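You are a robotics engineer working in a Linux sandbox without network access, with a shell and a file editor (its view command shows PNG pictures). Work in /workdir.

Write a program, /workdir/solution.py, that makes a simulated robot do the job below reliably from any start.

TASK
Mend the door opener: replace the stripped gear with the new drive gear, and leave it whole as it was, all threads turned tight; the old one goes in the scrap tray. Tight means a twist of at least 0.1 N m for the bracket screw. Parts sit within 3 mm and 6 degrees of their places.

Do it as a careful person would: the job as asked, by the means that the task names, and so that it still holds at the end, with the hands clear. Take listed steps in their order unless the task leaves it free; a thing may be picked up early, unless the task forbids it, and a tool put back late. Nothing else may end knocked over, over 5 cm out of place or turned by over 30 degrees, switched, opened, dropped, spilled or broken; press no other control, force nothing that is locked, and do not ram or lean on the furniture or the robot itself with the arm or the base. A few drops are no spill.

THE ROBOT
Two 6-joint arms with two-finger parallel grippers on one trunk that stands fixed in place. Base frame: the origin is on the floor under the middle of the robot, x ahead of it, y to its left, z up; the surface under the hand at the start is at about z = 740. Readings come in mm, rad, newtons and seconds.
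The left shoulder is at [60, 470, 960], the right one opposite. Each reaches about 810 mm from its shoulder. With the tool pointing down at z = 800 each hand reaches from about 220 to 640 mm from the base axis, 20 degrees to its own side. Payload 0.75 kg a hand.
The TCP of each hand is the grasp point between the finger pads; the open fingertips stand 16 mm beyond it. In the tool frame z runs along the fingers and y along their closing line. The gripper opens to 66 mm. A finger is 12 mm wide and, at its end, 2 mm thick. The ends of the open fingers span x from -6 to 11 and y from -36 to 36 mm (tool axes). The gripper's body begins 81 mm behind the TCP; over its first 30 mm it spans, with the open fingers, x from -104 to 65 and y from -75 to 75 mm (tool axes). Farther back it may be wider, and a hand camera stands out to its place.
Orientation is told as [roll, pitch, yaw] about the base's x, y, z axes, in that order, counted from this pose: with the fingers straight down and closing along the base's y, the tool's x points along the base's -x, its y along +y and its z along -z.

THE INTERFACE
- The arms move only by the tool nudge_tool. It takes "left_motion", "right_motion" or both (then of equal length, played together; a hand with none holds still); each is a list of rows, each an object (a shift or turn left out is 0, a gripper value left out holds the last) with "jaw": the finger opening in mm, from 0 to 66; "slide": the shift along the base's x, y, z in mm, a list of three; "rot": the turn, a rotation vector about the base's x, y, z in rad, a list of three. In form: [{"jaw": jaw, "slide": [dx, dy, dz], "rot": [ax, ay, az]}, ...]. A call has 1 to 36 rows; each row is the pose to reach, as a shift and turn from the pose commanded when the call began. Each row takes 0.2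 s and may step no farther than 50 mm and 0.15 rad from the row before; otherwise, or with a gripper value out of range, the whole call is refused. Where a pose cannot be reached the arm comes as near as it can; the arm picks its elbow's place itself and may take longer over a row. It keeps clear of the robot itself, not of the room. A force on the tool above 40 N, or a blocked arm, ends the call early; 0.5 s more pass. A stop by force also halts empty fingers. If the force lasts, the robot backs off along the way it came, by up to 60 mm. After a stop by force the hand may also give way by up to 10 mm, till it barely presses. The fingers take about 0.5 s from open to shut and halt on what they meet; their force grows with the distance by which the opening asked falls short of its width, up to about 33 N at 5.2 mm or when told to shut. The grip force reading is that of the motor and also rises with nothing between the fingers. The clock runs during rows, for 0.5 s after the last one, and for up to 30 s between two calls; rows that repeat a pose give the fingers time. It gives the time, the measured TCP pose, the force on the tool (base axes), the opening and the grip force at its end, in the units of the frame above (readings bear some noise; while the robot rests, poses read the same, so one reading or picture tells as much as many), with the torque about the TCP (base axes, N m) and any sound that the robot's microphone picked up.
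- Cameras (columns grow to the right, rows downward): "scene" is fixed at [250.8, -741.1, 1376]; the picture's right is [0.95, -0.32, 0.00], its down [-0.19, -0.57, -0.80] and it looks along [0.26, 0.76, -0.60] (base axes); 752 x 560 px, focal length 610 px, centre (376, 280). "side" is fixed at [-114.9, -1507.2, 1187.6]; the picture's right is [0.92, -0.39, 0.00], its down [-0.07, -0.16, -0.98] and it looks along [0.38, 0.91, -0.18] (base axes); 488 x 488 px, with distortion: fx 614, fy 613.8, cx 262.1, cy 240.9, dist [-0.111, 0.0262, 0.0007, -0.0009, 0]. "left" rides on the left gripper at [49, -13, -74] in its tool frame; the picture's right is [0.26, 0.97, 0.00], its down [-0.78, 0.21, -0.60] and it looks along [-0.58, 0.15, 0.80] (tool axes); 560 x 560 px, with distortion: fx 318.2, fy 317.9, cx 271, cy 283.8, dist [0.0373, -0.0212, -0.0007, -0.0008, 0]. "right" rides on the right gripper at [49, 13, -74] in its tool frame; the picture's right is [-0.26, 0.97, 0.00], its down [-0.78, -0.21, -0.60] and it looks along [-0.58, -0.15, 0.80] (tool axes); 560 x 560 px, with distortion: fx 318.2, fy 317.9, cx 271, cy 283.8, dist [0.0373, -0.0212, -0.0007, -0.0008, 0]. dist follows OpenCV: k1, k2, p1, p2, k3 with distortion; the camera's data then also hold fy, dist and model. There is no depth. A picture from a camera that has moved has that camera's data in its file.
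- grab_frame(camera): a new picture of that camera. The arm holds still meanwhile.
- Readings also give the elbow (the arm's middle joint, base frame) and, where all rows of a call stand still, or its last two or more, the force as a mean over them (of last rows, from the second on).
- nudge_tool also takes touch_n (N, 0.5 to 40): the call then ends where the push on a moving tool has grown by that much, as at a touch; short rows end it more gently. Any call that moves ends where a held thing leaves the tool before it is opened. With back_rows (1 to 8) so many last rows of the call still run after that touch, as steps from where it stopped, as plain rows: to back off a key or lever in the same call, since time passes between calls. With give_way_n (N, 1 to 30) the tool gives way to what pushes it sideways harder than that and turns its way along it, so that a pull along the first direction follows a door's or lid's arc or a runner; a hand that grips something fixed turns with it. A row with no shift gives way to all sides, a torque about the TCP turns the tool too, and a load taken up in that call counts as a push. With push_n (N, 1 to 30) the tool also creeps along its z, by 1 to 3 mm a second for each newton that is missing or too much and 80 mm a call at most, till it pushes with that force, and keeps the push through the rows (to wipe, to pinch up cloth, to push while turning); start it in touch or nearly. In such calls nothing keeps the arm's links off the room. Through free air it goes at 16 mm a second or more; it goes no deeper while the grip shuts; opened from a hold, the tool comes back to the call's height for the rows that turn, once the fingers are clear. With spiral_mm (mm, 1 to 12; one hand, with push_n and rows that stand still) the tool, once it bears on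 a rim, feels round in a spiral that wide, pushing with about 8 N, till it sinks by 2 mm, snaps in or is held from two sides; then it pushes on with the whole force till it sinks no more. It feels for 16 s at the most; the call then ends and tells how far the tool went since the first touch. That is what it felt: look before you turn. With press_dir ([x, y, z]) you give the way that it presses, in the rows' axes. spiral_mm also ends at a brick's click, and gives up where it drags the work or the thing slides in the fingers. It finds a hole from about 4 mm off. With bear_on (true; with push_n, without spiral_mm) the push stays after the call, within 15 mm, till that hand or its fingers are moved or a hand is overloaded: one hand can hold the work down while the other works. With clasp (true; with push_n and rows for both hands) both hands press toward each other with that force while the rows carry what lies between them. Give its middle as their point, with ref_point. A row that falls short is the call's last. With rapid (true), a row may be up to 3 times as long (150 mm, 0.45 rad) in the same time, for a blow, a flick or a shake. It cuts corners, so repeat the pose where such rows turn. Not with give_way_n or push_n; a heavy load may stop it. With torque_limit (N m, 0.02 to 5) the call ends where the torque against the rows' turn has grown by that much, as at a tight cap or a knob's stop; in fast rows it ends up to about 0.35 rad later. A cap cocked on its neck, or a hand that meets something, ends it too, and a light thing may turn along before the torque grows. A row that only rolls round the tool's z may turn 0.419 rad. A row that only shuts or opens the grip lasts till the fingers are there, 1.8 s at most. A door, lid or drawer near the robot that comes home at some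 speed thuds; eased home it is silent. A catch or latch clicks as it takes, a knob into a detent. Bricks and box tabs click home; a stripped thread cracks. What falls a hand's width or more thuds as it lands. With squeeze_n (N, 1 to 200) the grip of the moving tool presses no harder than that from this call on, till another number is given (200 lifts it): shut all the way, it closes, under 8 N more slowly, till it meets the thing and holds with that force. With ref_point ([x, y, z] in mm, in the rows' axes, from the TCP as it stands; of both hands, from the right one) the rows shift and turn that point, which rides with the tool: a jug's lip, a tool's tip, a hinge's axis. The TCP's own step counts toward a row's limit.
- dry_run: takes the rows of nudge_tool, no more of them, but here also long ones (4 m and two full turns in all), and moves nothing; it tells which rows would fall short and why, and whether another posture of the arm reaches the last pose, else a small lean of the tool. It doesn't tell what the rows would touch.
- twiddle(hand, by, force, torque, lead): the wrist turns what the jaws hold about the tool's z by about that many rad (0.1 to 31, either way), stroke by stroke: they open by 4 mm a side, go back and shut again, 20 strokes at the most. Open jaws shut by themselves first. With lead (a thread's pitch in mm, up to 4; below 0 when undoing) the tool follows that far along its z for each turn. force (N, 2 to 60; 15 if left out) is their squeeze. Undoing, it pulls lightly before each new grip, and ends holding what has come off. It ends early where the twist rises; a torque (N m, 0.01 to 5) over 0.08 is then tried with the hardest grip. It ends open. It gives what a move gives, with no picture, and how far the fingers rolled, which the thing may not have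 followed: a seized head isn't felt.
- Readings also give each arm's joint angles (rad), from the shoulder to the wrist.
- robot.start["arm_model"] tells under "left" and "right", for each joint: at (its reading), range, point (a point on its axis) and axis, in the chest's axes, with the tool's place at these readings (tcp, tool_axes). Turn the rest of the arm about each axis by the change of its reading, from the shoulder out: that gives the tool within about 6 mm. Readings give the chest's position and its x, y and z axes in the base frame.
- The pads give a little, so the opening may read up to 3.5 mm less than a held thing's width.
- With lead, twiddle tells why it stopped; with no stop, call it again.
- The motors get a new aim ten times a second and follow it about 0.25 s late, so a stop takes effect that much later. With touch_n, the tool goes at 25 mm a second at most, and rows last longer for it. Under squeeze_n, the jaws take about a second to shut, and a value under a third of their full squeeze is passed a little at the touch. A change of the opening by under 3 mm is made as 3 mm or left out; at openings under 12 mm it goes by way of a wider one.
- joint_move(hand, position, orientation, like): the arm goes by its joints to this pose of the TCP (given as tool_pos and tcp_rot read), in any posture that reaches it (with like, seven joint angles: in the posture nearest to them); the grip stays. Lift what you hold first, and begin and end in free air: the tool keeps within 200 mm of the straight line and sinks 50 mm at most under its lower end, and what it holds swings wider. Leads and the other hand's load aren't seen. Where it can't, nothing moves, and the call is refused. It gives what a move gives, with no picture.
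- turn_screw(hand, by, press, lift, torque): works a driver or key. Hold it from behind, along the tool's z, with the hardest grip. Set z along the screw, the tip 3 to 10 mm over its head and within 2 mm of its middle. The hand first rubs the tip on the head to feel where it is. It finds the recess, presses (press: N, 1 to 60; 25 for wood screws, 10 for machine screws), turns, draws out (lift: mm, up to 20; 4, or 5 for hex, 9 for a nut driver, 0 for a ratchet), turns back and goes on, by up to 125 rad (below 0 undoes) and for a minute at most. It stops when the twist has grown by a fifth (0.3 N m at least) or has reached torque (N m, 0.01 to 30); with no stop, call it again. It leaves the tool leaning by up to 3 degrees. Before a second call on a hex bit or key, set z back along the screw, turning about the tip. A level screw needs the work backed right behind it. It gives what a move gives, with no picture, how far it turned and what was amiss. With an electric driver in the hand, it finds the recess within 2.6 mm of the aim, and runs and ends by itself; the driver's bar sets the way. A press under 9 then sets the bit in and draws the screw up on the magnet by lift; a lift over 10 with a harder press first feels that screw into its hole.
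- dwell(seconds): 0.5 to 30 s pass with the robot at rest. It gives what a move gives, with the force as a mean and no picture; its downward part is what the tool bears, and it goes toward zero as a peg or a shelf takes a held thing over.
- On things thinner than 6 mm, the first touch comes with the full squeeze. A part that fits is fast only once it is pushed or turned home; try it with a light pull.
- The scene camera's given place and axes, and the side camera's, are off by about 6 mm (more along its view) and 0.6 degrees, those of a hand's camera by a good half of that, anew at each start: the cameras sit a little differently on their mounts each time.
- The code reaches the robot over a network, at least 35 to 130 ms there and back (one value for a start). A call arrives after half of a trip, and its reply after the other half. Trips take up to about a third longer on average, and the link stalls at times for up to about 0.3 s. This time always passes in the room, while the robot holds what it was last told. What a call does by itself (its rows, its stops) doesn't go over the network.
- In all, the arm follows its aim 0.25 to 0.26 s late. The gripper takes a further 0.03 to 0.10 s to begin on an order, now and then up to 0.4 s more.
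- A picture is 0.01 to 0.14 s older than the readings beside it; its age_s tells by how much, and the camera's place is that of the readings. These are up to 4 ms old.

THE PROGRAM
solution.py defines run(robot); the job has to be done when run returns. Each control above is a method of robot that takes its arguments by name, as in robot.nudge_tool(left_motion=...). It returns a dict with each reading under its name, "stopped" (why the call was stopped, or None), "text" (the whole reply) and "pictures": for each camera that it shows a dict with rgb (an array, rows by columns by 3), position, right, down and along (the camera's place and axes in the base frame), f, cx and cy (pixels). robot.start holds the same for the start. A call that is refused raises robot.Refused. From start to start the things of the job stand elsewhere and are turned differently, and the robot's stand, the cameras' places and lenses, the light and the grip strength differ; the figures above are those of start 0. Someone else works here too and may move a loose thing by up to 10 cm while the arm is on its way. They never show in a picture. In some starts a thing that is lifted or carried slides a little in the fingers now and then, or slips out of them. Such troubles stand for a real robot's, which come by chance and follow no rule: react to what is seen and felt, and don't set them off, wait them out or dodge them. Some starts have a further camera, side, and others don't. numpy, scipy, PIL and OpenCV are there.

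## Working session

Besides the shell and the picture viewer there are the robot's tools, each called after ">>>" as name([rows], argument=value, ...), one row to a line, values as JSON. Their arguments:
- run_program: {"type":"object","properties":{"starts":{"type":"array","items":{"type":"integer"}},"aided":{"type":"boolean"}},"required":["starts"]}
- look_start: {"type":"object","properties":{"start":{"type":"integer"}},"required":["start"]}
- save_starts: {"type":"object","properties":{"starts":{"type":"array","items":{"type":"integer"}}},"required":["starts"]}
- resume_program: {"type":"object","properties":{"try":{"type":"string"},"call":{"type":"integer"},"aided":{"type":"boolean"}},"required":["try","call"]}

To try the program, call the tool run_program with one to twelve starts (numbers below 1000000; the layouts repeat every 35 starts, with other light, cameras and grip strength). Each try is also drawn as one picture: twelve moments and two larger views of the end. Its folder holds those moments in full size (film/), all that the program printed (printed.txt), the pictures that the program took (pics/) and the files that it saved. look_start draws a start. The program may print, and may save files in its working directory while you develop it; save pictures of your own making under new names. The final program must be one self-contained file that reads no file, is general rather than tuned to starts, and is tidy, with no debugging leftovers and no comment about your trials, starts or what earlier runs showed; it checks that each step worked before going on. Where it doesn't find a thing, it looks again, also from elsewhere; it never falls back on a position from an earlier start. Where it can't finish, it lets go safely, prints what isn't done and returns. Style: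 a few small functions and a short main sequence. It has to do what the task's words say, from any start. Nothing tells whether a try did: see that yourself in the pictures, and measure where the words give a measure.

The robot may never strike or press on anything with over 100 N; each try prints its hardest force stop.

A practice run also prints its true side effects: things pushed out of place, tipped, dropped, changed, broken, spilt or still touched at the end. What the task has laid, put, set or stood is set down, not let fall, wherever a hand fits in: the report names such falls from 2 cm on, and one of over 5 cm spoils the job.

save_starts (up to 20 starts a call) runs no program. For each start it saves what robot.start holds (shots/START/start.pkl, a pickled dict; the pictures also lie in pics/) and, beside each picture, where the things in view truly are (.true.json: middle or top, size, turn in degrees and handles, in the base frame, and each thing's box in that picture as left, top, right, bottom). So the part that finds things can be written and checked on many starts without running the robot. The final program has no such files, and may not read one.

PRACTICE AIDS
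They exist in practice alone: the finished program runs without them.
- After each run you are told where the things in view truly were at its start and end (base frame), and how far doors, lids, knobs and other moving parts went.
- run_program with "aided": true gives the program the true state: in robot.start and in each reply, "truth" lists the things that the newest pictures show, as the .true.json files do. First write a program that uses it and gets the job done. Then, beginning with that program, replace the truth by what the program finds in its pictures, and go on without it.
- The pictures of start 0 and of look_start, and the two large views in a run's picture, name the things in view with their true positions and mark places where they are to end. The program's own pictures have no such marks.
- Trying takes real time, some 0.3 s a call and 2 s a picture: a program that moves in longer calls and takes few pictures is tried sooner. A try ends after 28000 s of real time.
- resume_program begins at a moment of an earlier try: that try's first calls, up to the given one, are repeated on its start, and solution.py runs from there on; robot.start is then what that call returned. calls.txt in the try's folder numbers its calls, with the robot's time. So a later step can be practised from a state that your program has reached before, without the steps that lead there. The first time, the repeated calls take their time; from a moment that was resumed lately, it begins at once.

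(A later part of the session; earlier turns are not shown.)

```bash
cd /workdir; sed -n 1,560p solution.py
```

```text
"""Replace the stripped drive gear of the door opener.

Lengths are in mm, angles in rad, poses are 4 x 4 matrices in the base frame.
"""
import copy
import itertools

import cv2
import numpy as np
from numpy.linalg import inv, norm
from scipy.ndimage import maximum_filter1d
from scipy.spatial.transform import Rotation

TABLE = 740
UP = np.array([0., 0, 1])
DOWN = np.diag([-1., 1., -1.])


class Failed(Exception):
    """A step did not work."""


class Missed(Failed):
    """An attempt went wrong in a way that another one may mend."""


class Stuck(Missed):
    """A part does not come off the shaft."""


# ---------------------------------------------------------------- poses

def turn(v):
    return Rotation.from_rotvec(v).as_matrix()


def turn_of(R):
    return Rotation.from_matrix(R).as_rotvec()


def pose(p=(0, 0, 0), R=np.eye(3)):
    T = np.eye(4)
    T[:3, :3], T[:3, 3] = R, p
    return T


def apply(T, P):
    return np.asarray(P, float) @ T[:3, :3].T + T[:3, 3]


def gap_to(A, B):
    """The shift and turn that take pose A to pose B."""
    return np.r_[B[:3, 3] - A[:3, 3], turn_of(B[:3, :3] @ A[:3, :3].T)]


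def moved(T, d):
    return pose(T[:3, 3] + d[:3], turn(d[3:]) @ T[:3, :3])


def about(p, v):
    """The turn v about the point p."""
    return pose(p, turn(v)) @ pose(-p)


def raised(T, dz):
    return pose(UP * dz) @ T


def heading(v):
    return np.arctan2(v[1], v[0])


def lean(T):
    return np.arccos(min(abs(T[2, 2]), 1))


def level(p, yaw=0.):
    return pose(p, turn(UP * yaw))


def flat(T):
    return level(T[:3, 3], heading(T[:, 0]))


def spun(T, yaw):
    """The pose T turned about its own axis to face that way."""
    return T @ level((0, 0, 0), heading(T[:3, :2].T @ [np.cos(yaw), np.sin(yaw), 0]))


def pointing(yaw, tilt=0.):
    """Axes of a hand that points down, tilted toward the heading yaw."""
    return turn(UP * yaw) @ turn([0, -tilt, 0]) @ DOWN


def first(option):
    return option[0]


def spread(*sigma):
    return np.diag(np.square(np.array(sigma, float)))


# ---------------------------------------------------------------- pictures

MAP = np.stack(np.meshgrid(np.arange(150, 800, 2.), np.arange(-700, 700, 2.)), -1)


class View:
    """A picture (red, green, blue, and how far it is from dark grey) with the pose of its camera."""

    def __init__(self, picture, T=None):
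        rgb = np.asarray(picture['rgb'], np.float32)
        self.rgb = np.dstack([rgb, 1.5 * rgb.max(2) - rgb.min(2)])
        self.img = cv2.GaussianBlur(self.rgb, (0, 0), .8)
        self.f = np.array([picture['f'], picture.get('fy', picture['f'])])
        self.c = np.array([picture['cx'], picture['cy']]) - .5
        self.dist = np.array(picture.get('dist', np.zeros(5)), float)
        axes = turn(turn_of(np.array([picture['right'], picture['down'], picture['along']]).T))
        self.T = pose(picture['position'], axes) if T is None else T
        self.hidden = np.zeros(self.rgb.shape[:2], np.uint8)

    def coarser(self, p, grain):
        """This view with pixels of at least grain mm at the point p."""
        size = min(round(len(self.rgb) * norm(p - self.T[:3, 3]) / self.f[0] / grain), len(self.rgb))
        view, k = copy.copy(self), size / len(self.rgb)
        view.rgb, view.hidden = (cv2.resize(a, None, fx=k, fy=k, interpolation=cv2.INTER_AREA)
                                 for a in (self.rgb, self.hidden))
        view.img, view.f, view.c = cv2.GaussianBlur(view.rgb, (0, 0), 1.), self.f * k, (self.c + .5) * k - .5
        return view

    def project(self, P):
        q = (P - self.T[:3, 3]) @ self.T[:3, :3]
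        x, y = np.moveaxis(q[..., :2] / np.maximum(q[..., 2:], 1.), -1, 0)
        k1, k2, p1, p2, _ = self.dist
        r = np.minimum(x * x + y * y, 2.)
        g = 1 + k1 * r + k2 * r * r
        return self.c + self.f * np.stack([x * g + 2 * p1 * x * y + p2 * (r + 2 * x * x),
                                           y * g + 2 * p2 * x * y + p1 * (r + 2 * y * y)], -1)

    def ray(self, u):
        K = np.array([[self.f[0], 0, self.c[0]], [0, self.f[1], self.c[1]], [0, 0, 1]])
        d = self.T[:3, :3] @ np.r_[cv2.undistortPoints(np.array([[u]], float), K, self.dist).ravel(), 1]
        return d / norm(d)

    def colour(self, u):
        m = np.asarray(u, np.float32)
        return cv2.remap(self.img, m[..., 0], m[..., 1], cv2.INTER_LINEAR, borderMode=cv2.BORDER_REPLICATE)

    def shows(self, u):
        h, w = self.hidden.shape
        x, y = np.clip(u[..., 0], 0, w - 1).astype(int), np.clip(u[..., 1], 0, h - 1).astype(int)
        return (x > 2) & (x < w - 3) & (y > 2) & (y < h - 3) & (self.hidden[y, x] == 0)

    def without(self, P):
        """This view with all that lies behind the points P left out."""
        view, hull = copy.copy(self), cv2.convexHull(np.clip(self.project(P), -3000, 3000).astype(np.int32))
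        view.hidden = cv2.polylines(cv2.fillConvexPoly(self.hidden.copy(), hull, 1), [hull], True, 1, 9)
        return view

    def plan(self, z):
        """Red, green and blue on the map's cells at the height z; zero where nothing is seen."""
        u = self.project(np.dstack([MAP, np.full(MAP.shape[:2], z)]))
        return np.moveaxis(self.colour(u)[..., :3] * self.shows(u)[..., None], -1, 0)

    def patches(self, colour, z, size, bridge=6):
        """Level poses of the patches of a colour that measure about size at the height z."""
        mask = cv2.morphologyEx(colour(*self.plan(z)).astype(np.uint8), cv2.MORPH_OPEN, np.ones((3, 3)))
        mask = cv2.morphologyEx(mask, cv2.MORPH_CLOSE, np.ones((bridge // 2, bridge // 2)))
        for contour in cv2.findContours(mask, cv2.RETR_EXTERNAL, cv2.CHAIN_APPROX_SIMPLE)[0]:
            middle, sides, angle = cv2.minAreaRect(MAP[contour[:, 0, 1], contour[:, 0, 0]].astype(np.float32))
            ratio = np.sort(sides) / np.sort(size)
            if ratio.min() > .55 and ratio.max() < 1.9:
                yield level([*middle, z], np.radians(angle + 90 * (sides[0] > sides[1])))


def red(r, g, b):
    return r > 2.1 * g + 5


def blue(r, g, b):
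    return b > 1.25 * r + 8


def cream(r, g, b):
    return (g > .7 * r) & (b * r < .9 * g * g) & (r > 80)


def yellow(r, g, b):
    return cream(r, g, b) & (b * r < .66 * g * g)


def brown(r, g, b):
    return (r > 1.15 * g) & (r < 1.9 * g) & (g > 1.1 * b) & (r > 35)


def white(r, g, b):
    return (b > .55 * r) & (b > 1.7 * np.median(b[brown(r, g, b)]))


def grey(r, g, b):
    return (r < 1.25 * b) & (b < 1.25 * r) & ~white(r, g, b)


# ---------------------------------------------------------------- outlines
# One row for each sample of an edge: point, tangent, outward direction, the colour that the inside
# has more of, and the height of the wall below the edge.

BLUE, RED, WOOD, PALE = np.array([[-1, 0, 1, 0], [1, -1, 0, 0], [.8, .4, -.7, 0], [.7, .5, -.4, 0]])
WHITE, LIGHT, DARK = np.array([[0, .3, .7, 0], [.33, .33, .33, 0], [0, 0, 0, -1]])


def line(a, b, out, cue, wall=0., step=5.):
    a, b = np.array(a, float), np.array(b, float)
    n = max(2, int(norm(b - a) / step))
    return np.hstack([a + np.outer((np.arange(n) + .5) / n, b - a),
                      np.tile(np.r_[(b - a) / norm(b - a), out, cue, wall], (n, 1))])


def ring(r, z, cue, wall=0., n=24, at=(0, 0)):
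    a = np.arange(n) * 2 * np.pi / n
    out = np.stack([np.cos(a), np.sin(a), 0 * a], 1)
    return np.hstack([out * r + [*at, z], np.cross(UP, out), out, np.tile(np.r_[cue, wall], (n, 1))])


def turned(*profile):
    """Points on a round body, from pairs of radius and height."""
    return np.vstack([ring(r, z, LIGHT, n=12)[:, :3] for r, z in profile])


def oblong(x, y, z, cue, wall=0., corner=0., step=5.):
    return np.vstack([line((s * x, corner - y, z), (s * x, y - corner, z), (s, 0, 0), cue, wall, step) for s in (-1, 1)]
                     + [line((corner - x, s * y, z), (x - corner, s * y, z), (0, s, 0), cue, wall, step) for s in (-1, 1)])


def toothed(root, tip, count, z, cue, wall):
    a = (np.arange(count)[:, None] + [-.375, -.15, .15, .375]).ravel() * 2 * np.pi / count
    P = np.c_[np.c_[np.cos(a), np.sin(a)] * np.tile([root, tip, tip, root], count)[:, None], np.full(len(a), z)]
    return np.vstack([line(p, q, np.cross(q - p, UP) / norm(q - p), cue, wall) for p, q in zip(P, np.roll(P, -1, 0))])


def placed(E, T):
    return np.hstack([apply(T, E[:, :3]), E[:, 3:6] @ T[:3, :3].T, E[:, 6:9] @ T[:3, :3].T, E[:, 9:]])


def lay(view, E, T):
    """The points of the outline E that bound it in this view, their pixels and outward normals."""
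    P = E[:, :3].copy()
    P[:, 2] -= E[:, 13] * (np.sum((apply(inv(T), view.T[:3, 3]) - P) * E[:, 6:9], 1) > 0)
    u, along, out = (view.project(apply(T, P + d)) for d in (0, E[:, 3:6] * .1, E[:, 6:9] * .1))
    n = (along - u)[:, ::-1] * [1, -1]
    return P, u, n * (np.sign(np.sum(n * (out - u), 1)) / (norm(n, axis=1) + 1e-9))[:, None]


def match(view, E, u, n, reach, least):
    """How far along its normal each sample meets a fitting edge, and how clear that is."""
    d = np.arange(-reach - 2, reach + 2.01, .5)
    probe = u[:, None] + d[:, None] * n[:, None]
    side = (n[:, ::-1] * [1, -1])[:, None]
    c = sum(np.einsum('ndk,nk->nd', view.colour(probe + k * side), E[:, 9:13]) for k in (-1.5, 0, 1.5)) / 3
    s = (c[:, :-6] - c[:, 6:]) * view.shows(probe[:, 3:-3])
    a, b, c, d = s[:, :-2], s[:, 1:-1], s[:, 2:], d[4:-4]
    peak = (b >= a) & (b >= c) & (a > 0) & (c > 0) & (b > least)
    best = np.arange(len(s)), np.argmax(peak * b * np.exp(-.35 * (d / reach) ** 2), 1)
    a, b, c = a[best], b[best], c[best]
    return d[best[1]] + .25 * (a - c) / np.minimum(a - 2 * b + c, -1e-6), peak[best] * np.minimum(b / (3 * least), 1)


def fit(view, E, expected, pivot, doubt, guess=None, reaches=(10, 7, 5, 3, 2, 2), least=7):
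    """Fit an outline's pose to a view. Gives the pose, the share that matches, and the doubt left."""
    T = expected if guess is None else guess
    local, prior = apply(inv(expected), pivot), inv(doubt)
    for reach in reaches:
        P, u, n = lay(view, E, T)
        seen = view.shows(u)
        if seen.sum() < max(6, .15 * len(E)):
            return expected, 0., doubt
        P, u, n = P[seen], u[seen], n[seen]
        off, w = match(view, E[seen], u, n, reach, least)
        goal = u + off[:, None] * n
        for scale in (reach / 2, reach / 3, reach / 4):
            X, c = apply(T, P), apply(T, local)
            u = view.project(X)
            r = np.sum((goal - u) * n, 1)
            g = np.stack([np.sum((view.project(X + e * .1) - u) * n, 1) * 10 for e in np.eye(3)], 1)
            J, W = np.hstack([g, np.cross(X - c, g)]), .5 * w / (1 + (r / max(scale, .6)) ** 2) ** 2
            H = J.T @ (J * W[:, None]) + prior
            d = np.linalg.solve(H, J.T @ (W * r) - prior @ np.r_[c - pivot, gap_to(expected, T)[3:]])
            T = pose(d[:3]) @ about(c, d[3:]) @ T
    return T, np.average((w > 0) & (abs(r) < 1.2), weights=1 / (((n @ n.T) ** 8).sum(1) + 10)), inv(H)


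def sweep(view, E, T, span, step=3, count=3):
    """The likeliest poses among those that T gives when it is swung about the camera."""
    _, u, n = lay(view, E, T)
    seen = view.shows(u)
    if seen.sum() < 6:
        return [T]
    g = np.arange(-span, span + 1, step)
    shifts = np.stack(np.meshgrid(g, g), -1).reshape(-1, 1, 2)
    at = u + shifts
    s = np.einsum('snk,nk->sn', view.colour(at - 4 * n) - view.colour(at + 4 * n), E[:, 9:13])
    score = (np.clip(s, -15, 40) * view.shows(at) / (((n @ n.T) ** 8 * seen).sum(1) + 10)).sum(1)
    middle, eye, poses = u[seen].mean(0), view.T[:3, 3], []
    for _ in range(count):
        best = shifts[np.argmax(score), 0]
        score[norm(shifts[:, 0] - best, axis=1) < 9] = -np.inf
        poses.append(about(eye, np.cross(view.ray(middle), view.ray(middle + best))) @ T)
    return poses


def best_fit(fits):
    return max(fits, key=lambda f: f[1], default=(None, 0.))


# ---------------------------------------------------------------- the things
# Each frame has its origin in the middle of the thing's underside; the opener's lies under its shaft.

PLATE = np.vstack([
    line((-60.3, -90, 18), (-60.3, 200, 18), (-1, 0, 0), BLUE, 2),
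    line((-60, -90.1, 18), (105, -90.1, 18), (0, -1, 0), BLUE, 2, 4),
    line((-60, 200.9, 18), (105, 200.9, 18), (0, 1, 0), BLUE, 2, 4),
    line((105.1, -90, 48.7), (105.1, 120, 48.7), (1, 0, 0), BLUE),
    line((-75.5, -105, 13), (-75.5, 216, 13), (-1, 0, 0), WOOD, 0, 6),
    line((-75, -105.4, 13), (119, -105.4, 13), (0, -1, 0), WOOD, 0, 6),
    line((-75, 216.3, 13), (119, 216.3, 13), (0, 1, 0), WOOD, 0, 6)])
BRACKET = oblong(20, 72, 3.5, BLUE, 3.5, step=2)
BRACKET = BRACKET[abs(BRACKET[:, 1]) > 43]
POSTS = np.vstack([ring(3, 71, -LIGHT, n=12, at=(0, y)) for y in (-58, 58)])
SCREWS = {'left': (0, 58, 77.5), 'right': (0, -58, 77.5)}
HEAD = ring(5.4, 0, -BLUE, n=16)
FITTINGS = np.vstack([ring(13, 85, -BLUE), *(placed(HEAD, pose(p)) for p in SCREWS.values())])
HOLE = ring(4.5, 0, -LIGHT, n=16)
PINCH = np.array([2., 0, 10])
HOLSTER = pose((0, -60, 5))


class Thing:
    """What a thing looks like, how it is held, and where it is."""
    grain, bridge, turns, phases, sure, shown, play = .1, 6, 2, (0,), .6, .5, .14
    detail, standoff, T, held, misses, fell, askew = None, 15, None, None, 0, False, False

    def __init__(self, name, size, edges, colour, mark, **more):
        self.name, self.edges, self.colour, self.mark = name, edges, colour, np.array(mark)
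        x, y, z = np.array(size) / [2, 2, 1]
        self.patch, self.height, self.boxes, self.round = size[:2], z, [(-x, -y, 0, x, y, z)], x == y
        self.hull = turned((x, 0), (x, z / 2), (x / 2, z)) if self.round else list(itertools.product((-x, x), (-y, y), (0, z)))
        self.bulk = np.array([(a * x, b * y, 0) for a in (-1, 0, 1) for b in (-1, -.5, 0, .5, 1)
                              if not self.round or a * a + b * b < 1.3])
        self.__dict__.update(more)

    def fit(self, view, T, shift, tilt, reaches=(10, 7, 5, 3, 2, 2), axes=np.eye(3), height=0):
        """The pose near T that fits best, and how well. Shift and tilt are the doubts along and about the axes."""
        edges, grain = self.detail if self.detail and max(shift) < 5 else (self.edges, self.grain)
        view, axes = view.coarser(T[:3, 3], grain), np.kron(np.eye(2), axes)
        doubt = axes @ spread(*shift, *tilt, .1) @ axes.T
        found, good, _ = best_fit(fit(view, edges, T @ level((0, 0, 0), phase), apply(T, UP * height), doubt,
                                      reaches=reaches) for phase in self.phases)
        if self.round:
            found = found @ level((0, 0, 0), -heading((inv(T) @ found)[:, 0]))
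        return found, good * min(1, view.shows(lay(view, edges, found)[1]).mean() / self.shown)

    def guesses(self, view, z):
        """Poses at the height z that the patches of the thing's colour suggest."""
        for patch in view.patches(self.colour, z + self.mark[2], self.patch, self.bridge):
            for yaw in np.linspace(0, 2 * np.pi, 1 if self.round else self.turns, endpoint=False):
                T = patch @ level((0, 0, 0), yaw) @ pose(-self.mark)
                yield T if self.round else level(sweep(view, self.edges, T, 21, count=1)[0][:3, 3], heading(T[:, 0]))

    def search(self, view, z=TABLE, near=None, radius=np.inf):
        """The best fit of the thing, upright at the height z."""
        guesses = [T for T in self.guesses(view, z) if near is None or norm((T - near)[:2, 3]) < radius]
        if near is not None:
            guesses = [T for T in guesses if self.round or T[:2, 0] @ near[:2, 0] > 0]
            guesses += [pose((x, y, 0)) @ near for x, y in ((0, 0), (18, 18), (18, -18), (-18, 18), (-18, -18))]
        return best_fit(self.fit(view, T, (20, 20, 6), (.02, .02)) for T in guesses)

    def aslant(self, view, near):
        """The best fit of the thing, tilted any way, about the level pose near."""
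        tilts = [np.zeros(3), *.4 * ring(1, 0, LIGHT, n=8)[:, :3]]
        T, _ = best_fit(self.fit(view, near @ pose(R=turn(tilt)), (8, 8, 12), (.15, .15)) for tilt in tilts)
        return self.fit(view, T, (4, 4, 8), (.15, .15))

    def grips(self):
        """Poses of the hand in the frame of the thing: tilted more and more about the closing line."""
        ways = [(0, 1)] if self.round else [(side * np.pi / 2, sign) for side in (-1, 1) for sign in (-1, 1)]
        return [pose(UP * max(self.pinch, 4 if self.fell else -9), pointing(yaw, sign * tilt)) @ pose(-PINCH)
                for yaw, sign in ways for tilt in np.arange(0, .75 if self.round else .36, .07)]


def make_things():
    bore = ring(6.3, 30, -LIGHT, n=12)
    gear = dict(mark=(0, 0, 12), grain=1.5, seat=34, pinch=22, width=28.4,
                detail=(np.vstack([bore, ring(28.2, 13.5, -LIGHT, n=32)]), .6))
    holes = [ring(3.2, 70, -LIGHT, n=8, at=(0, y)) for y in (5, 55)]
    return dict(
        opener=Thing('opener', (40, 144, 0), np.vstack([PLATE, placed(BRACKET, pose(UP * 72))]), blue, (0, 0, 77),
                     bridge=70, sure=.5,
                     boxes=[(-76, -106, 0, 119, 217, 20), (98, -90, 0, 108, 200, 50), (0, 85, 0, 90, 200, 92),
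                            (-55, 95, 0, -5, 195, 55), (-22, -72, 0, 22, 72, 82), (-25, -25, 0, 25, 25, 119)]),
        cap=Thing('shaft cap', (25, 25, 17), ring(11.45, 17, RED, 17), red, (0, 0, 12),
                  grain=.5, seat=102, pinch=11, width=22.4),
        sprocket=Thing('sprocket', (48, 48, 17), toothed(20, 25.7, 12, 4, DARK, 4), grey, (0, 0, 3),
                       grain=.6, phases=(0, .13, .26, .39), seat=85, pinch=11.5, width=22.4),
        bracket=Thing('bracket', (40, 144, 14), BRACKET, blue, (0, 0, 5),
                      grain=.4, bridge=30, play=.02, seat=72, pinch=-1, width=39.8,
                      detail=(np.vstack([BRACKET, ring(12.9, 12.3, -BLUE, n=48)]), .4)),
        old=Thing('stripped gear', (71, 71, 30), ring(34, 13, WOOD, 13, 48), cream, **gear),
        new=Thing('new gear', (71, 71, 30), np.vstack([bore, ring(34, 13, WHITE, 13, 48)]), white, **gear),
        tray=Thing('scrap tray', (110, 130, 28), oblong(55, 65, 28, RED, 28, 14), red, (0, 0, 20), grain=1.5, turns=1,
                   shown=.4, standoff=130),
        block=Thing('screwdriver block', (70, 162, 70), np.vstack([oblong(35, 81, 70, PALE, 0, 3), *holes]), yellow,
                    (0, -60, 197), patch=(34, 34), turns=24, grain=1, sure=.7, shown=.9),
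        driver=Thing('screwdriver', (44, 44, 207), None, yellow, (0, 0, 195), width=24, play=.1, patch=(207, 44),
                     bulk=np.outer(np.arange(0, 200, 20), UP), hull=turned((10, 97), (16, 110), (16, 135))))


# ---------------------------------------------------------------- the arms

TIPS = np.array([3.5, 0, 16])
FINGERS = np.array([(2, 28, 8, 9), (2, -28, 8, 9), (2, 0, 8, 9), (0, 38, -30, 22), (0, -38, -30, 22)], float)
BODY = np.array([(0, 50, -85, 28), (0, -50, -85, 28), (47, 0, -84, 25), (-80, 0, -105, 28), (-45, 0, -110, 28),
                 (0, 0, -135, 45), (0, 0, -195, 42)], float)


def finger_outline(gap):
    parts = []
    for s in (-1, 1):
        near, far = np.array([8.9, s * (gap / 2 + 1.3), 16]), np.array([-1.2, s * gap / 2, 16])
        back, flank = np.array([-14.7, s * 4.1, -40]), np.array([4., s * 9.05, -20])
        parts += [line(far + [1, 0, 0], far + [9, 0, 0], (0, -s, 0), -LIGHT, 0, .5),
                  line(far + .05 * back, far + .9 * back, (0, -s, 0), -LIGHT, 0, 2.5),
                  line(near + .1 * flank, near + .8 * flank, (1, 0, .5), -LIGHT, 0, 1.6)]
    return np.vstack(parts)


def finger_bulk(gap, side):
    corners = np.array([(-1.2, 0, 16), (8.9, 0, 16), (8.9, 1.5, 16), (-27, 7, -55), (17, 7, -55), (18, 24, -30),
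                        (-20, 40, -45)])
    return (corners + [0, gap / 2, 0]) * [1, side, 1]


class Arm:
    """An arm's model, that model's errors as learnt from pictures, and the arm's moves."""
    JOINTS = [0, 1, 3, 4, 5, 6]
    FRICTION = np.array([.003, .015, .003, .002, .002, .002])
    SLACK = np.array([0, 0, .35, .4, .8, 0])  # the share of a joint's lag that it makes up once the arm moves
    REACH, LOWEST = 592, 1.2

    def __init__(self, bench, name):
        self.bench, self.name, self.side = bench, name, 1 if name == 'left' else -1
        model, chest = bench.now['arm_model'][name], np.array(bench.now['chest position'])
        self.zero, axes, points = (np.array(model[key])[self.JOINTS] for key in ('at', 'axis', 'point'))
        self.axes, self.points = axes / norm(axes, axis=1)[:, None], points + chest
        self.rest = pose(model['tcp'] + chest, turn(turn_of(np.transpose(model['tool_axes']))))
        self.shoulder = self.points[1]
        self.picture = bench.now['pictures'][name]
        self.mount = inv(self.reading()) @ View(self.picture).T
        self.bias, self.doubt = np.zeros(9), spread(.02, .04, .04, .06, .05, .02, 10, 10, 4)
        self.sag, self.seen_at = np.array([0, .018, .006, 0, 0, 0]), self.joints()
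        self.aim, self.load = None, None
        self.home = pose((300, 400 * self.side, 1060), pointing(0))

    def get(self, key):
        return np.array(self.bench.now[f'{self.name}_{key}'])

    def joints(self):
        return self.get('joint angles')[self.JOINTS]

    def wrist(self):
        return self.joints()[5] * np.sign(self.axes[5] @ self.rest[:3, 2])

    def reading(self):
        return pose(self.get('tool_pos'), Rotation.from_euler('xyz', self.get('tcp_rot')).as_matrix() @ DOWN)

    def forward(self, q):
        """The model's tool pose and Jacobian at the joint angles q."""
        T, axes, points = np.eye(4), [], []
        for axis, point, R in zip(self.axes, self.points, turn(self.axes * (q - self.zero)[:, None])):
            axes.append(T[:3, :3] @ axis)
            points.append(apply(T, point))
            T = T @ pose(point - R @ point, R)
        T = T @ self.rest
        return T, np.vstack([np.cross(axes, T[:3, 3] - points).T, np.transpose(axes)])

    def reading_at(self, q):
        return self.forward(q)[0] @ inv(self.forward(self.joints())[0]) @ self.reading()

    @staticmethod
    def without(J, joint, gap):
        """The turns of the other joints that close the gap; the tool's lean gives way."""
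        weight = np.array([1, 1, 1, 30, 30, 30.])
        return np.linalg.lstsq(np.delete(J, joint, 1) * weight[:, None], gap * weight, rcond=None)[0]

    def joints_at(self, reading, q):
        T = reading @ inv(self.reading()) @ self.forward(self.joints())[0]
        for _ in range(60):
            now, J = self.forward(q)
            d = np.linalg.solve(J, gap_to(now, T))
            if q[2] + d[2] < .1:
                d = np.insert(self.without(J, 2, gap_to(now, T) - J[:, 2] * (.1 - q[2])), 2, .1 - q[2])
            q = q + d / max(1., abs(d).max() / .3)
            if abs(d).max() < 1e-5:
                break
        return q

    def true(self, q=None):
        """Where the tool really is at the joint readings q."""
        return pose(self.bias[6:]) @ self.reading_at((self.joints() if q is None else q) + self.bias[:6])

    def solve(self, T, q, shoulder=None):
        """Joint readings near q for the true pose T, if need be with the shoulder's angle given."""
        q = self.joints_at(pose(-self.bias[6:]) @ T, q + self.bias[:6]) - self.bias[:6]
        if shoulder is not None or q[1] > self.LOWEST:
            q[1] = shoulder or self.LOWEST
            for _ in range(4):
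                q += np.insert(self.without(self.forward(q + self.bias[:6])[1], 1, gap_to(self.true(q), T)), 1, 0)
        return q

    # seeing

    def calibrate(self, least):
        """Correct the camera's mount from the outline of the fingers."""
        view, E = View(self.bench.picture(self.name), self.mount), finger_outline(self.get('finger_gap'))
        T, good, _ = best_fit(fit(view, E, np.eye(4), PINCH, spread(5, 5, 5, .005, .005, .005), pose(p), (7, 5, 3, 2, 2), 4)
                              for p in itertools.product(range(-10, 11, 4), repeat=3))
        if good > least:
            self.mount = inv(T) @ self.mount
        return good > least

    def masked(self, tool, load):
        """The last picture as a view from this pose of the tool, less what the fingers and the load hide."""
        view = View(self.picture, tool @ self.mount)
        for side in (-1, 1):
            view = view.without(apply(tool, finger_bulk(self.get('finger_gap'), side)))
        return view.without(apply(tool @ load.held, load.hull)) if load else view

    def view(self, of_load=False):
        """A new picture. Where it shows the opener, that corrects the arm's model."""
        self.picture, where = self.bench.picture(self.name), self.bench.opener.T
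        blur = np.inf if where is None else self.locate(self.masked(self.true(), self.load), self.bench.landmarks(), where)
        view = self.masked(self.true(), None if of_load else self.load)
        view.located, view.sharp = blur < np.inf, blur < 1.2
        return view

    def locate(self, view, E, where):
        """Correct the model from the outline E, known to stand at where. Gives the doubt left about the hand's place."""
        q, tool = self.joints(), self.true()
        drift = .0005 + abs(q - self.seen_at)[[0, 1, 2, 2, 2, 5]] * [.012, .012, .012, .012, .012, .0024]
        doubt = self.doubt + spread(*drift, .2, .2, .2)
        H = np.hstack([self.forward(q + self.bias[:6])[1], np.eye(6)[:, :3]])
        S = H @ doubt @ H.T + spread(.1, .1, .1, .001, .001, .001)
        guesses = sweep(view, E, where, 60, 3, 4) if np.trace(S[:3, :3]) > 16 else []
        T, good, left = best_fit(fit(view, E, where, tool[:3, 3], S, guess) for guess in guesses + [where])
        target, gain = where @ inv(T) @ tool, doubt @ H.T @ inv(S)
        if good < min(.42 + norm(gap_to(tool, target) * np.repeat([.015, 8], 3)), .75):
            return np.inf
        for _ in range(3):
            self.bias = self.bias + gain @ gap_to(self.true(), target)
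        self.doubt, self.seen_at = doubt - gain @ (S - left) @ gain.T, q
        return np.sqrt(np.diag(left)[:2].max())
```

```bash
cd /workdir; sed -n 561,1080p solution.py
```

```text
    # planning

    def stretch(self, T):
        """From the shoulder to the wrist."""
        return T[:3, 3] - 200 * T[:3, 2] - self.shoulder

    def elbow(self, T):
        """From the shoulder to the elbow."""
        v = self.stretch(T)
        rise = UP - v * v[2] / (v @ v)
        return v / 2 + rise / norm(rise) * np.sqrt(max(303 ** 2 - v @ v / 4, 0))

    def crook(self, T):
        """How far the hand is bent in from the forearm's line. A straight wrist is hard to steer."""
        v = self.stretch(T)
        return ((v - self.elbow(T)) / 303 - T[:3, 2])[:2] @ v[:2] / norm(v[:2])

    def twist(self, T):
        """The hand's yaw, counted from the arm's own heading."""
        return heading(turn(-UP * heading(self.stretch(T))) @ np.cross(T[:3, 1], UP))

    def between(self, A, B, shares):
        """Poses on the straight way from A to B, turning the way that the wrist can."""
        yaw = UP * (self.twist(B) - self.twist(A) + heading(self.stretch(B)) - heading(self.stretch(A)))
        rest = turn_of(turn(-yaw) @ B[:3, :3] @ A[:3, :3].T)
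        return [pose(A[:3, 3] * (1 - s) + B[:3, 3] * s, turn(yaw * s) @ turn(rest * s) @ A[:3, :3]) for s in shares]

    def within_reach(self, T, spare=12):
        v = self.stretch(T)
        excess = 1 - np.sqrt((self.REACH - spare) ** 2 - v[2] ** 2) / norm(v[:2])
        return pose(-max(excess, 0) * v * [1, 1, 0]) @ T

    def clearance(self, T, whole=True):
        """How far the forearm and the hand stay from all things; if whole, also the fingers and their load."""
        balls = np.vstack([BODY, FINGERS]) if whole else BODY
        if whole and self.load:
            margin = np.full(len(self.load.bulk), self.load.askew * max(self.load.patch) / 4)
            balls = np.vstack([balls, np.c_[apply(self.load.held, self.load.bulk), margin]])
        P = np.vstack([apply(T, balls[:, :3]), self.shoulder + np.linspace(self.stretch(T), self.elbow(T), 7)])
        return (self.bench.distance(P, self.load) - np.r_[balls[:, 3], np.full(7, 32)]).min()

    def room(self, T, whole=True):
        return min(self.clearance(T, whole), 3 * (self.REACH - norm(self.stretch(T))), norm(T[:2, 3]) - 215)

    def over(self, T, least=30):
        """The lowest pose above T from which the hand can move sideways."""
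        return next((raised(T, h) for h in range(least, 220, 5) if self.clearance(raised(T, h)) > 10), raised(T, least))

    def route(self, A, B):
        """The lowest clear way from A to B. It may be as tight as an end is, but only close to that end."""
        def lift(T):
            enough = min(15, *(room - 1 + .25 * norm((T - P)[:2, 3]) for P, room in ends))
            heights = np.arange(0, max(1120 - T[2, 3], 1), 8)
            return next((h for h in heights if self.clearance(self.within_reach(raised(T, h))) > enough), heights[-1])

        ends, d = [(T, self.clearance(T)) for T in (A, B)], gap_to(A, self.between(A, B, [.5])[0])
        poses = self.between(A, B, np.linspace(0, 1, 3 + int(norm(d[:3]) / 7 + norm(d[3:]) / .08)))
        lifts, corners = maximum_filter1d([lift(T) for T in poses], 3), [0]
        while corners[-1] < len(poses) - 1:
            rises = lifts[corners[-1] + 1:] - lifts[corners[-1]]
            corners.append(len(poses) - 1 - np.argmax((rises / np.arange(1, len(rises) + 1))[::-1]))
        return [self.within_reach(raised(poses[k], lifts[k])) for k in corners if lifts[k]] + [B]

    # moving

    def sync(self):
        """Command the pose that the arm is in, so that the commanded pose is known."""
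        self.aim = self.reading_at(self.joints() - self.sag)
        self.bench.call('joint_move', hand=self.name, position=self.aim[:3, 3].tolist(),
                        orientation=Rotation.from_matrix(self.aim[:3, :3] @ DOWN).as_euler('xyz').tolist(),
                        like=np.insert(self.joints(), 2, 0).tolist())

    def send(self, steps, jaw=None, **options):
        """Play shifts and turns from the commanded pose. Tells whether they ran to their end."""
        grip = {} if jaw is None else {'jaw': jaw}
        rows = [dict(slide=d[:3].tolist(), rot=d[3:].tolist(), **grip) for d in steps]
        reply = self.bench.call('nudge_tool', **{self.name + '_motion': rows}, **options)
        stopped = reply['stopped'] or 'out of reach' in reply['text']
        self.aim = moved(self.aim, steps[-1])
        if stopped:
            self.sync()
        return not stopped

    def go(self, T, step=25., stiff=False, free=True, bear=0.):
        """Move straight to the true pose T, leading each joint by its sag and friction, and the shoulder by bear."""
        start, now = self.joints(), self.true()
        half = self.between(now, T, [.5])[0]
        bend = abs(self.solve(T, start)[2] - start[2])
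        n = 1 + int(max(norm(gap_to(now, T)[:3]) / step, norm(gap_to(now, half)[3:]) / .055, bend / .06))
        shares = np.r_[.5, 1:n, n - .3, n - .08, n] / n if n > 1 else [1]
        aims, q, way = [], start, np.zeros(6)
        for P in self.between(now, T, shares):
            last, q = q, self.solve(P, q, start[1] if stiff else None)
            way = np.clip(way + (q - last) / .004, -1, 1)
            aims.append(self.reading_at(q - self.sag + self.FRICTION * way + [0, bear, 0, 0, 0, 0]))
        if not self.follow(aims + aims[-1:]):
            return False
        if free:
            off = self.joints() - self.joints_at(self.aim, self.joints())
            slid = (abs(way) == 1) & ((self.joints() - start) * way > .005)
            seen = np.where(slid, off + self.FRICTION * way, np.clip(self.sag, off - self.FRICTION, off + self.FRICTION))
            self.sag = self.sag + .3 * (seen - self.sag)
        return True

    def follow(self, aims):
        d = gap_to(self.aim, aims[0])
        n = int(max(norm(d[:3]) / 45, norm(d[3:]) / .14)) + 1
        aims = [moved(self.aim, d * k / n) for k in range(1, n)] + aims
        return all(self.send([gap_to(self.aim, A) for A in aims[k:k + 24]]) for k in range(0, len(aims), 24))

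    def settle(self, T, tolerance=1., tries=3):
        for _ in range(tries):
            d = gap_to(self.true(), T)
            if norm(d[:3] * [1, 1, .6]) > tolerance or norm(d[3:]) > .025:
                self.go(T, stiff=abs(self.solve(T, self.joints())[1] - self.joints()[1]) < .015)

    def travel(self, T):
        """Go to T round all that is known to stand in the way. The other arm makes room first."""
        for arm in self.bench.arms:
            if arm is not self and arm.true()[1, 3] * arm.side < 350:
                arm.travel_alone(arm.home)
        self.bench.working = self
        self.travel_alone(T)

    def travel_alone(self, T):
        for stop in self.route(self.true(), T):
            if not self.go(stop, 25 if self.load else 35):
                raise Missed(f'the {self.name} arm was stopped on its way')

    def roll(self, angle, sink=0):
        """Bear down by sink and turn the hand, while the wrist keeps the fingertips in place."""
        steps, wrist = [], apply(self.aim, (0, 0, -200))
        for a in np.linspace(0, angle, int(abs(angle) / .4) + 2):
            T = self.aim @ level((0, 0, 0), a)
            swing = np.cross(apply(T, TIPS) - wrist, apply(self.aim, TIPS) - wrist) / 216 ** 2
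            steps.append(gap_to(self.aim, raised(about(wrist, swing) @ T, -sink)))
        self.send(steps)

    def jaw(self, gap, rows=2, **options):
        return self.send([np.zeros(6)] * rows, gap, **options)

    def holds(self):
        return self.get('finger_gap') > self.load.width - 6

    def check_grip(self):
        if not self.holds():
            raise Missed(f'the {self.load.name} is not in the hand')

    def land(self, point, goal, clear, depth, tolerance=.5):
        """Sink by the shoulder alone while the wrist steers a point of the hand over the goal.

        The point stays clear above the goal until it is centred; then it is led to that depth below it.
        An early touch ends the move.
        """
        for left in range(20, -1, -1):
            q, tool, step = self.joints(), self.true(), np.zeros(6)
            J, aim = self.forward(q + self.bias[:6])[1], self.joints_at(self.aim, q)
            J = J[:3] + np.cross(J[3:].T, tool[:3, :3] @ point).T
            miss = goal - apply(tool, point) + np.r_[J[:2] @ (self.SLACK * (q - aim - self.sag)), 0]
            centred = bool(not left or norm(miss[:2]) < tolerance and -miss[2] < clear + 1.5)
            step[1] = (miss[2] - depth if centred else np.clip(miss[2] + clear, -4, 0)) / J[2, 1]
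            step[3:5] = np.linalg.solve(J[:2, 3:5], miss[:2] - .7 * J[:2, 1] * step[1] if centred else .8 * miss[:2])
            self.follow([self.reading_at(aim + step * share) for share in (.25, .5, .75) * centred + (1, 1, 1)])
            if self.load:
                self.check_grip()
            if centred or self.get('ft_force')[2] > 16:
                return

    def rock(self, width):
        y = self.true()[:3, 1]
        self.send([np.r_[width * (np.cross(y, UP) * np.sin(a) + .4 * y * np.sin(2 * a)),
                         self.load.play * (UP * np.sin(2 * a) + .3 * y * np.sin(3 * a))]
                   for a in np.linspace(0, 2 * np.pi, 17)[1:]])

    def ease(self, T, way, rocks=6):
        """Go up (way 1) or down to T in short steps, and rock the load where it binds. Tells whether it got there."""
        stalls, left = 0, way * (T - self.true())[2, 3]
        while left > 4.5 and stalls <= rocks and self.holds():
            self.go(raised(T, -way * max(left - 14, -3)), 5, free=False)
            if way * (T - self.true())[2, 3] > max(left - 4, 4.5):
                stalls += 1
                if stalls <= rocks:
                    self.rock(2 + .7 * stalls)
            left = way * (T - self.true())[2, 3]
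        self.check_grip()
        return left < 4.5

    def seek(self, T):
        """Push the load lightly down to T, feeling round for the way where it bears on a rim. Gives the way left."""
        stalls, left = 0, np.inf
        while left > 4.5 and stalls < 3 and self.get('finger_gap') > self.load.width - 2.5:
            reply = self.bench.call('nudge_tool', **{self.name + '_motion': [{}, {}]}, push_n=6, spiral_mm=5,
                                    press_dir=[0, 0, -1])
            self.sync()
            self.check_grip()
            left, was = (self.true() - T)[2, 3], left
            stalls += left > was - 4
        return left

    def press(self, T, force):
        """Push down in small steps until the tool bears that force, something snaps home, or it is well below T."""
        for _ in range(force):
            if self.get('ft_force')[2] > force or 'snap' in self.bench.heard or (T - self.true())[2, 3] > 4:
                break
            self.send([np.r_[-3 * UP, 0, 0, 0]])


# ---------------------------------------------------------------- the bench

PLATFORM = 180, 838


class Bench:
    """The robot, the things before it, and the bare table as far as it has been seen."""

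    def __init__(self, robot):
        self.robot, self.now, self.things = robot, robot.start, make_things()
        self.__dict__.update(self.things)
        self.left, self.right = self.arms = Arm(self, 'left'), Arm(self, 'right')
        self.working, self.heard, self.table = self.right, '', np.zeros(MAP.shape[:2], bool)

    def call(self, name, **arguments):
        reply = getattr(self.robot, name)(**arguments)
        if 'left_tool_pos' in reply:
            self.now, self.heard = reply, f"{self.heard} {reply.get('heard', '')}".strip()
        return reply

    def picture(self, camera):
        self.call('dwell', seconds=.5)
        return self.call('grab_frame', camera=camera)['pictures'][camera]

    def distance(self, P, *ignored):
        """How far the points P are from the nearest thing, or from the robot's own platform."""
        least = norm(np.maximum(P[:, ::2] - PLATFORM, 0), axis=1)
        for thing in self.things.values():
            if thing.T is not None and thing not in ignored:
                p = ((P - thing.T[:3, 3]) @ thing.T[:3, :3])[:, None]
                low, high = np.hsplit(np.array(thing.boxes), 2)
                d = np.maximum(low - p, p - high)
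                least = np.minimum(least, (norm(np.maximum(d, 0), axis=2) + np.minimum(d.max(2), 0)).min(1))
        return least

    def nearest(self, T):
        return min(self.arms, key=lambda arm: norm(T[:3, 3] - arm.shoulder))

    def holder(self):
        return next((arm for arm in self.arms if arm.load), None)

    def on_shaft(self, T):
        return norm((T - self.opener.T)[:2, 3]) < 8 and T[2, 3] > TABLE + 25

    def under(self, T):
        """The loose thing that a part at T lies on, if any."""
        bases = [base for base in (self.tray, self.sprocket) if base.T is not None and not self.on_shaft(base.T)]
        return next((base for base in bases if norm((T - base.T)[:2, 3]) < 1), None)

    def seat(self, part):
        return raised(self.opener.T, part.seat)

    def landmarks(self):
        """The opener's outline: with the bracket while that is on, and its fittings while the screwdriver is out."""
        if any(arm.load is self.driver for arm in self.arms):
            return np.vstack([self.opener.edges, FITTINGS])
        return self.opener.edges if self.bracket.T is not None and self.on_shaft(self.bracket.T) else np.vstack([PLATE, POSTS])

    def scene(self):
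        view = View(self.picture('scene'))
        return view

    def lookouts(self, thing):
        """Pictures from ever more places, those nearest to the thing's last place first."""
        yield self.scene()
        places = [(arm, pose((x, y * arm.side, 1050), pointing(0, tilt)))
                  for y in (260, 130, 400) for arm in self.arms[::-1] for x, tilt in ((270, 0), (350, .4))]
        if thing.T is not None:
            places.sort(key=lambda place: abs(place[1][1, 3] - thing.T[1, 3]))
        for arm, T in places:
            arm.travel(T)
            yield arm.view()
            yield self.scene()

    def past_opener(self, view):
        """The view less all that the opener hides."""
        for box in self.opener.boxes if self.opener.T is not None else ():
            view = view.without(apply(self.opener.T, list(itertools.product(*zip(box[:3], box[3:])))))
        return view

    def search(self, thing, view, heights):
        """The best fit of a thing that stands at one of these heights over the table."""
        self.map_table(view)
        tries = [(self.past_opener(view), TABLE), *((view, TABLE + z) for z in heights)]
        T, good, z = best_fit((*thing.search(seen, z), z) for seen, z in tries)
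        return None if T is None else raised(flat(T), z - T[2, 3]), good

    def find(self, thing, views=(), heights=(0,)):
        """Find a thing in these views or else in new ones, with a closer look at whatever is much like it."""
        for group in itertools.chain([views], zip(self.lookouts(thing))):
            T, good = best_fit(self.search(thing, view, heights) for view in group)
            if .25 < good < thing.sure:
                arm, x, y = self.nearest(T), *T[:2, 3]
                arm.travel(arm.within_reach(pose((max(x - 40, 260), y, 1030), pointing(0))))
                T, good = self.search(thing, arm.view(), heights)
            if good >= thing.sure:
                thing.T = T
                return
        raise Failed(f'the {thing.name} was not found')

    def map_table(self, view):
        self.table |= cv2.morphologyEx(brown(*view.plan(TABLE)).astype(np.uint8), cv2.MORPH_CLOSE, np.ones((7, 7))) > 0


def orient(bench, arm):
    """Fit an arm's model to the opener from high above it. Gives that view."""
    arm.doubt = arm.doubt + spread(*[.005] * 6, 2, 2, 2)
    for shift in ((-50, 0, 290), (-90, 40, 290), (-30, -40, 290), (-70, 0, 290)):
        arm.travel(arm.within_reach(pose(apply(bench.opener.T, shift) + [0, 30 * arm.side, 0], pointing(0))))
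        view = arm.view()
        if view.located:
            return view
    raise Failed(f'the {arm.name} hand does not see the opener')


def survey(bench):
    """Find all things, and fit each arm's model to the opener."""
    views = [View(bench.now['pictures']['scene'])]
    for arm in bench.arms:
        arm.sync()
        arm.go(pose([*arm.true()[:2, 3], arm.home[2, 3]], pointing(0)), 35)
        for x, y, least in ((0, 0, .9), (80, 0, .85), (40, 70, .8), (40, -70, .7)):
            arm.go(pose((x, y, 0)) @ arm.home, 35)
            if arm.calibrate(least):
                break
        else:
            raise Failed(f'the {arm.name} camera does not see its fingers')
    views.append(bench.scene())
    bench.find(bench.opener, views)
    for part in (bench.cap, bench.sprocket, bench.bracket, bench.old):
        part.T = bench.seat(part)
    for arm in bench.arms:
        views.insert(0, orient(bench, arm))
    for view in views:
        bench.map_table(view)
    for thing in (bench.block, bench.tray, bench.new):
        bench.find(thing, views)
    bench.driver.T = bench.block.T @ HOLSTER


# ---------------------------------------------------------------- choosing a grip and a place

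NEVER = 1e4  # the cost of what cannot be done


def stance(arm, part, grip, T, any_yaw):
    """The cost of holding a part at T with this grip, and the part's pose at the best yaw."""
    bench, best = arm.bench, (NEVER, T)
    ahead = heading(T[:3, 3] - arm.shoulder) - heading(-grip[:, 0])
    lift = TABLE + 130 - T[2, 3] if bench.on_shaft(T) else 40
    for option in [spun(T, ahead + yaw) for yaw in sorted(np.arange(-5, 6) * .35, key=abs)] if any_yaw else [T]:
        hand = option @ grip
        cost = (max(50 * lean(hand), 150 * lean(hand) - 56) + 4 * arm.twist(hand) ** 2
                + .3 * max(norm(arm.stretch(hand)) - 565, 0) + 200 * max(.22 - arm.crook(hand), 0))
        if cost < best[0] and abs(arm.twist(hand)) < 2.3 and norm(arm.stretch(raised(hand, lift))) < arm.REACH:
            room = min(arm.room(hand, False), arm.room(raised(hand, lift), False))
            if not bench.on_shaft(T) and not part.round:
                room = min(room, bench.distance(apply(option, part.bulk - UP * 15), part, bench.sprocket).min() - 8)
            best = min(best, (cost + 2 * max(15 - room, 0) + 6 * max(3 - room, 0), option), key=first)
    return best


def holds(bench, part, goal=None):
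    """Ways to hold a part where it is, or at a goal: the cost, the arm, the grip and the part's pose."""
    if goal is None and part.T is None:
        return [(0, bench.holder(), part.grip, None)]
    pairs = [(bench.holder(), part.grip)] if part.T is None else itertools.product(bench.arms, part.grips())
    T, any_yaw = (part.T, part.round) if goal is None else (goal, part.round or not bench.on_shaft(goal))
    return [(cost, arm, grip, P) for arm, grip in pairs for cost, P in [stance(arm, part, grip, T, any_yaw)]]


def free_spot(bench, part, *trips):
    """The cost and pose of the best bare place for the part.

    Each further trip to that place names a part, its height there, and the holds at the trip's other end.
    """
    inside = 2 * cv2.distanceTransform(bench.table.astype(np.uint8), cv2.DIST_L2, 3)[::6, ::6].ravel()
    P = np.c_[MAP[::6, ::6].reshape(-1, 2), np.full(len(inside), TABLE)]
    P = P[(inside > 42) & (bench.distance(P, part) > part.patch[0] / 2 + 20)]
    trips = [(thing, z, sorted(ways, key=first)) for thing, z, ways in [(part, 0, holds(bench, part)), *trips]]
    best = NEVER, None
    for p in sorted(P, key=lambda p: norm(p - bench.opener.T[:3, 3])):
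        away = p - bench.opener.T[:3, 3]
        cost = norm(away) / 12 + max(away[0], 0) / 6 + sum(ways[0][0] for _, _, ways in trips)
        for thing, z, ways in trips:
            extra = NEVER
            for there, arm, grip, _ in ways:
                if there < ways[0][0] + min(extra, best[0] - cost, 30):
                    extra = min(extra, there - ways[0][0] + stance(arm, thing, grip, level(p + UP * z), True)[0])
            cost += extra
        best = min(best, (cost, level(p)), key=first)
    return best


def choose(bench, part, goal):
    """The arm, the grip and the part's two poses for one trip to the goal, or to a stop on the way."""
    def cheapest(goal):
        return min(((a[0] + b[0], *a[1:], b[3]) for a, b in zip(holds(bench, part), holds(bench, part, goal))), key=first)

    cost, *way = cheapest(goal)
    if part.T is None and (cost > 90 or part.askew or part.misses % 3 == 0):
        cost, *way = cheapest(resting_place(bench, part))
    elif part.round and part.T is not None and cost > 50:
        relay, stop = free_spot(bench, part, (part, 0, holds(bench, part, goal)))
        if relay < min(cost - 10, NEVER) and norm((stop - part.T)[:3, 3]) > 30:
            cost, *way = cheapest(stop)
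    if cost >= NEVER:
        raise Failed(f'the {part.name} is out of reach')
    return way


def bare_place(bench, part, *riders):
    """A place on the table for a part and the riders that are to be laid on it."""
    _, place = free_spot(bench, part, *((rider, part.height, holds(bench, rider)) for rider in riders))
    if place is None:
        raise Failed(f'there is no room for the {part.name}')
    return place


def resting_place(bench, part, *riders):
    """Where a part waits. The bracket rides on the parked sprocket, so that its screws hang free."""
    return raised(bench.sprocket.T, bench.sprocket.height) if part is bench.bracket else bare_place(bench, part, *riders)


# ---------------------------------------------------------------- moving a part

SHAFT_TOP, LEDGES = 114.5, (0, 18, 50, 82)
SHIFTS = [(0, 0, 0), (0, 0, 0), (1.5, 0, 0), (-1.5, 0, 0), (0, 1.5, 0), (0, -1.5, 0)]


def spot_aslant(view, part, near, least):
    T, good = part.aslant(view, near)
    if good > least:
        part.T = T
    return good > least


def spot(arm, part):
    """Look for the part close to where it should be, and note its place. Tells whether it was seen."""
    view, bench = arm.view(), arm.bench
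    if bench.on_shaft(part.T):
        T, good = part.fit(view, part.T, (2, 2, 3), (.01, .01), (5, 3, 2, 2))
        return view.located and good > .45 and norm(gap_to(part.T, T)[:3]) < 4
    T, good = part.search(view, part.T[2, 3], part.T, 130)
    if good > .48:
        part.T = flat(T) if lean(T) < .12 else T
    return part.fell and spot_aslant(view, part, flat(T), max(good + .12, .6)) or good > .48


def confirm(arm, thing):
    """Make sure that a thing is still about where it was. If not, find it and start over."""
    was = thing.T
    if not spot(arm, thing):
        if not arm.bench.on_shaft(was):
            arm.bench.find(thing)
        raise Missed(f'the {thing.name} is not where it was')
    if norm((thing.T - was)[:3, 3]) > 20 or abs(lean(thing.T) - lean(was)) > .15:
        raise Missed(f'the {thing.name} has moved')


def let_go(arm, place):
    part = arm.load
    arm.jaw(min(part.width + 20, 64))
    arm.load, part.T, part.fell, part.askew = None, place, False, False
    arm.go(arm.over(arm.true(), 40), 12, free=False)


def take(arm, part, grip, start):
    """Pinch the part and lift it clear."""
    arm.jaw(min(part.width + 24, 64), 1)
    arm.travel(arm.over(start @ grip, 40))
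    confirm(arm, part)
    start = spun(part.T, heading(start[:, 0])) if part.round else part.T
    arm.settle(arm.over(start @ grip), 2)
    arm.go(raised(start @ grip, 2), 8)
    arm.settle(start @ grip, 1.3)
    arm.jaw(0, 3, squeeze_n=200)
    arm.load, part.grip, part.held, part.places, part.T = part, grip, inv(arm.true()) @ start, [start], None
    part.held[1, 3] = 0
    if abs(arm.get('finger_gap') - part.width) > 3.2:
        let_go(arm, start)
        raise Missed(f'the {part.name} was not gripped well')
    if not arm.ease(raised(arm.over(start @ grip), 4), 1):
        arm.ease(start @ grip, -1)
        let_go(arm, start)
        raise Stuck(f'the {part.name} does not come up')


def in_hand(arm, part):
    """Note how the part sits in the fingers, in which it may have slid down or swung. Gives the view."""
    view, tool, best = arm.view(of_load=True), arm.true(), (None, 0.)
    axes = turn(UP * heading(np.cross(tool[:3, 1], UP)))
    for swing, slide in itertools.product((0, .15, -.15, .4, -.4), (0, 6, 12)):
        guess = tool @ pose(UP * slide) @ about(PINCH, [0, swing, 0]) @ part.held
        best = best_fit([best, part.fit(view, guess, (3, .7, 3), (.01, .07), axes=axes, height=max(part.pinch, 4))])
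        if best[1] > .75:
            break
    arm.check_grip()
    if best[1] > .45:
        part.held = inv(tool) @ best[0]
    part.askew = best[1] < .45 or lean(part.grip @ part.held) > .22
    return view


def peek(arm, goal, base):
    """Look past the load at the thing that it is to go on. Gives the goal as seen from there."""
    def fault(T):
        view = arm.masked(T, part)
        return norm(T - above) / 400 - view.shows(lay(view, base.edges, was)[1]).mean() - min(arm.room(T), 15) / 30

    part, was = arm.load, base.T
    above = raised(arm.over(goal @ part.grip), base.standoff)
```

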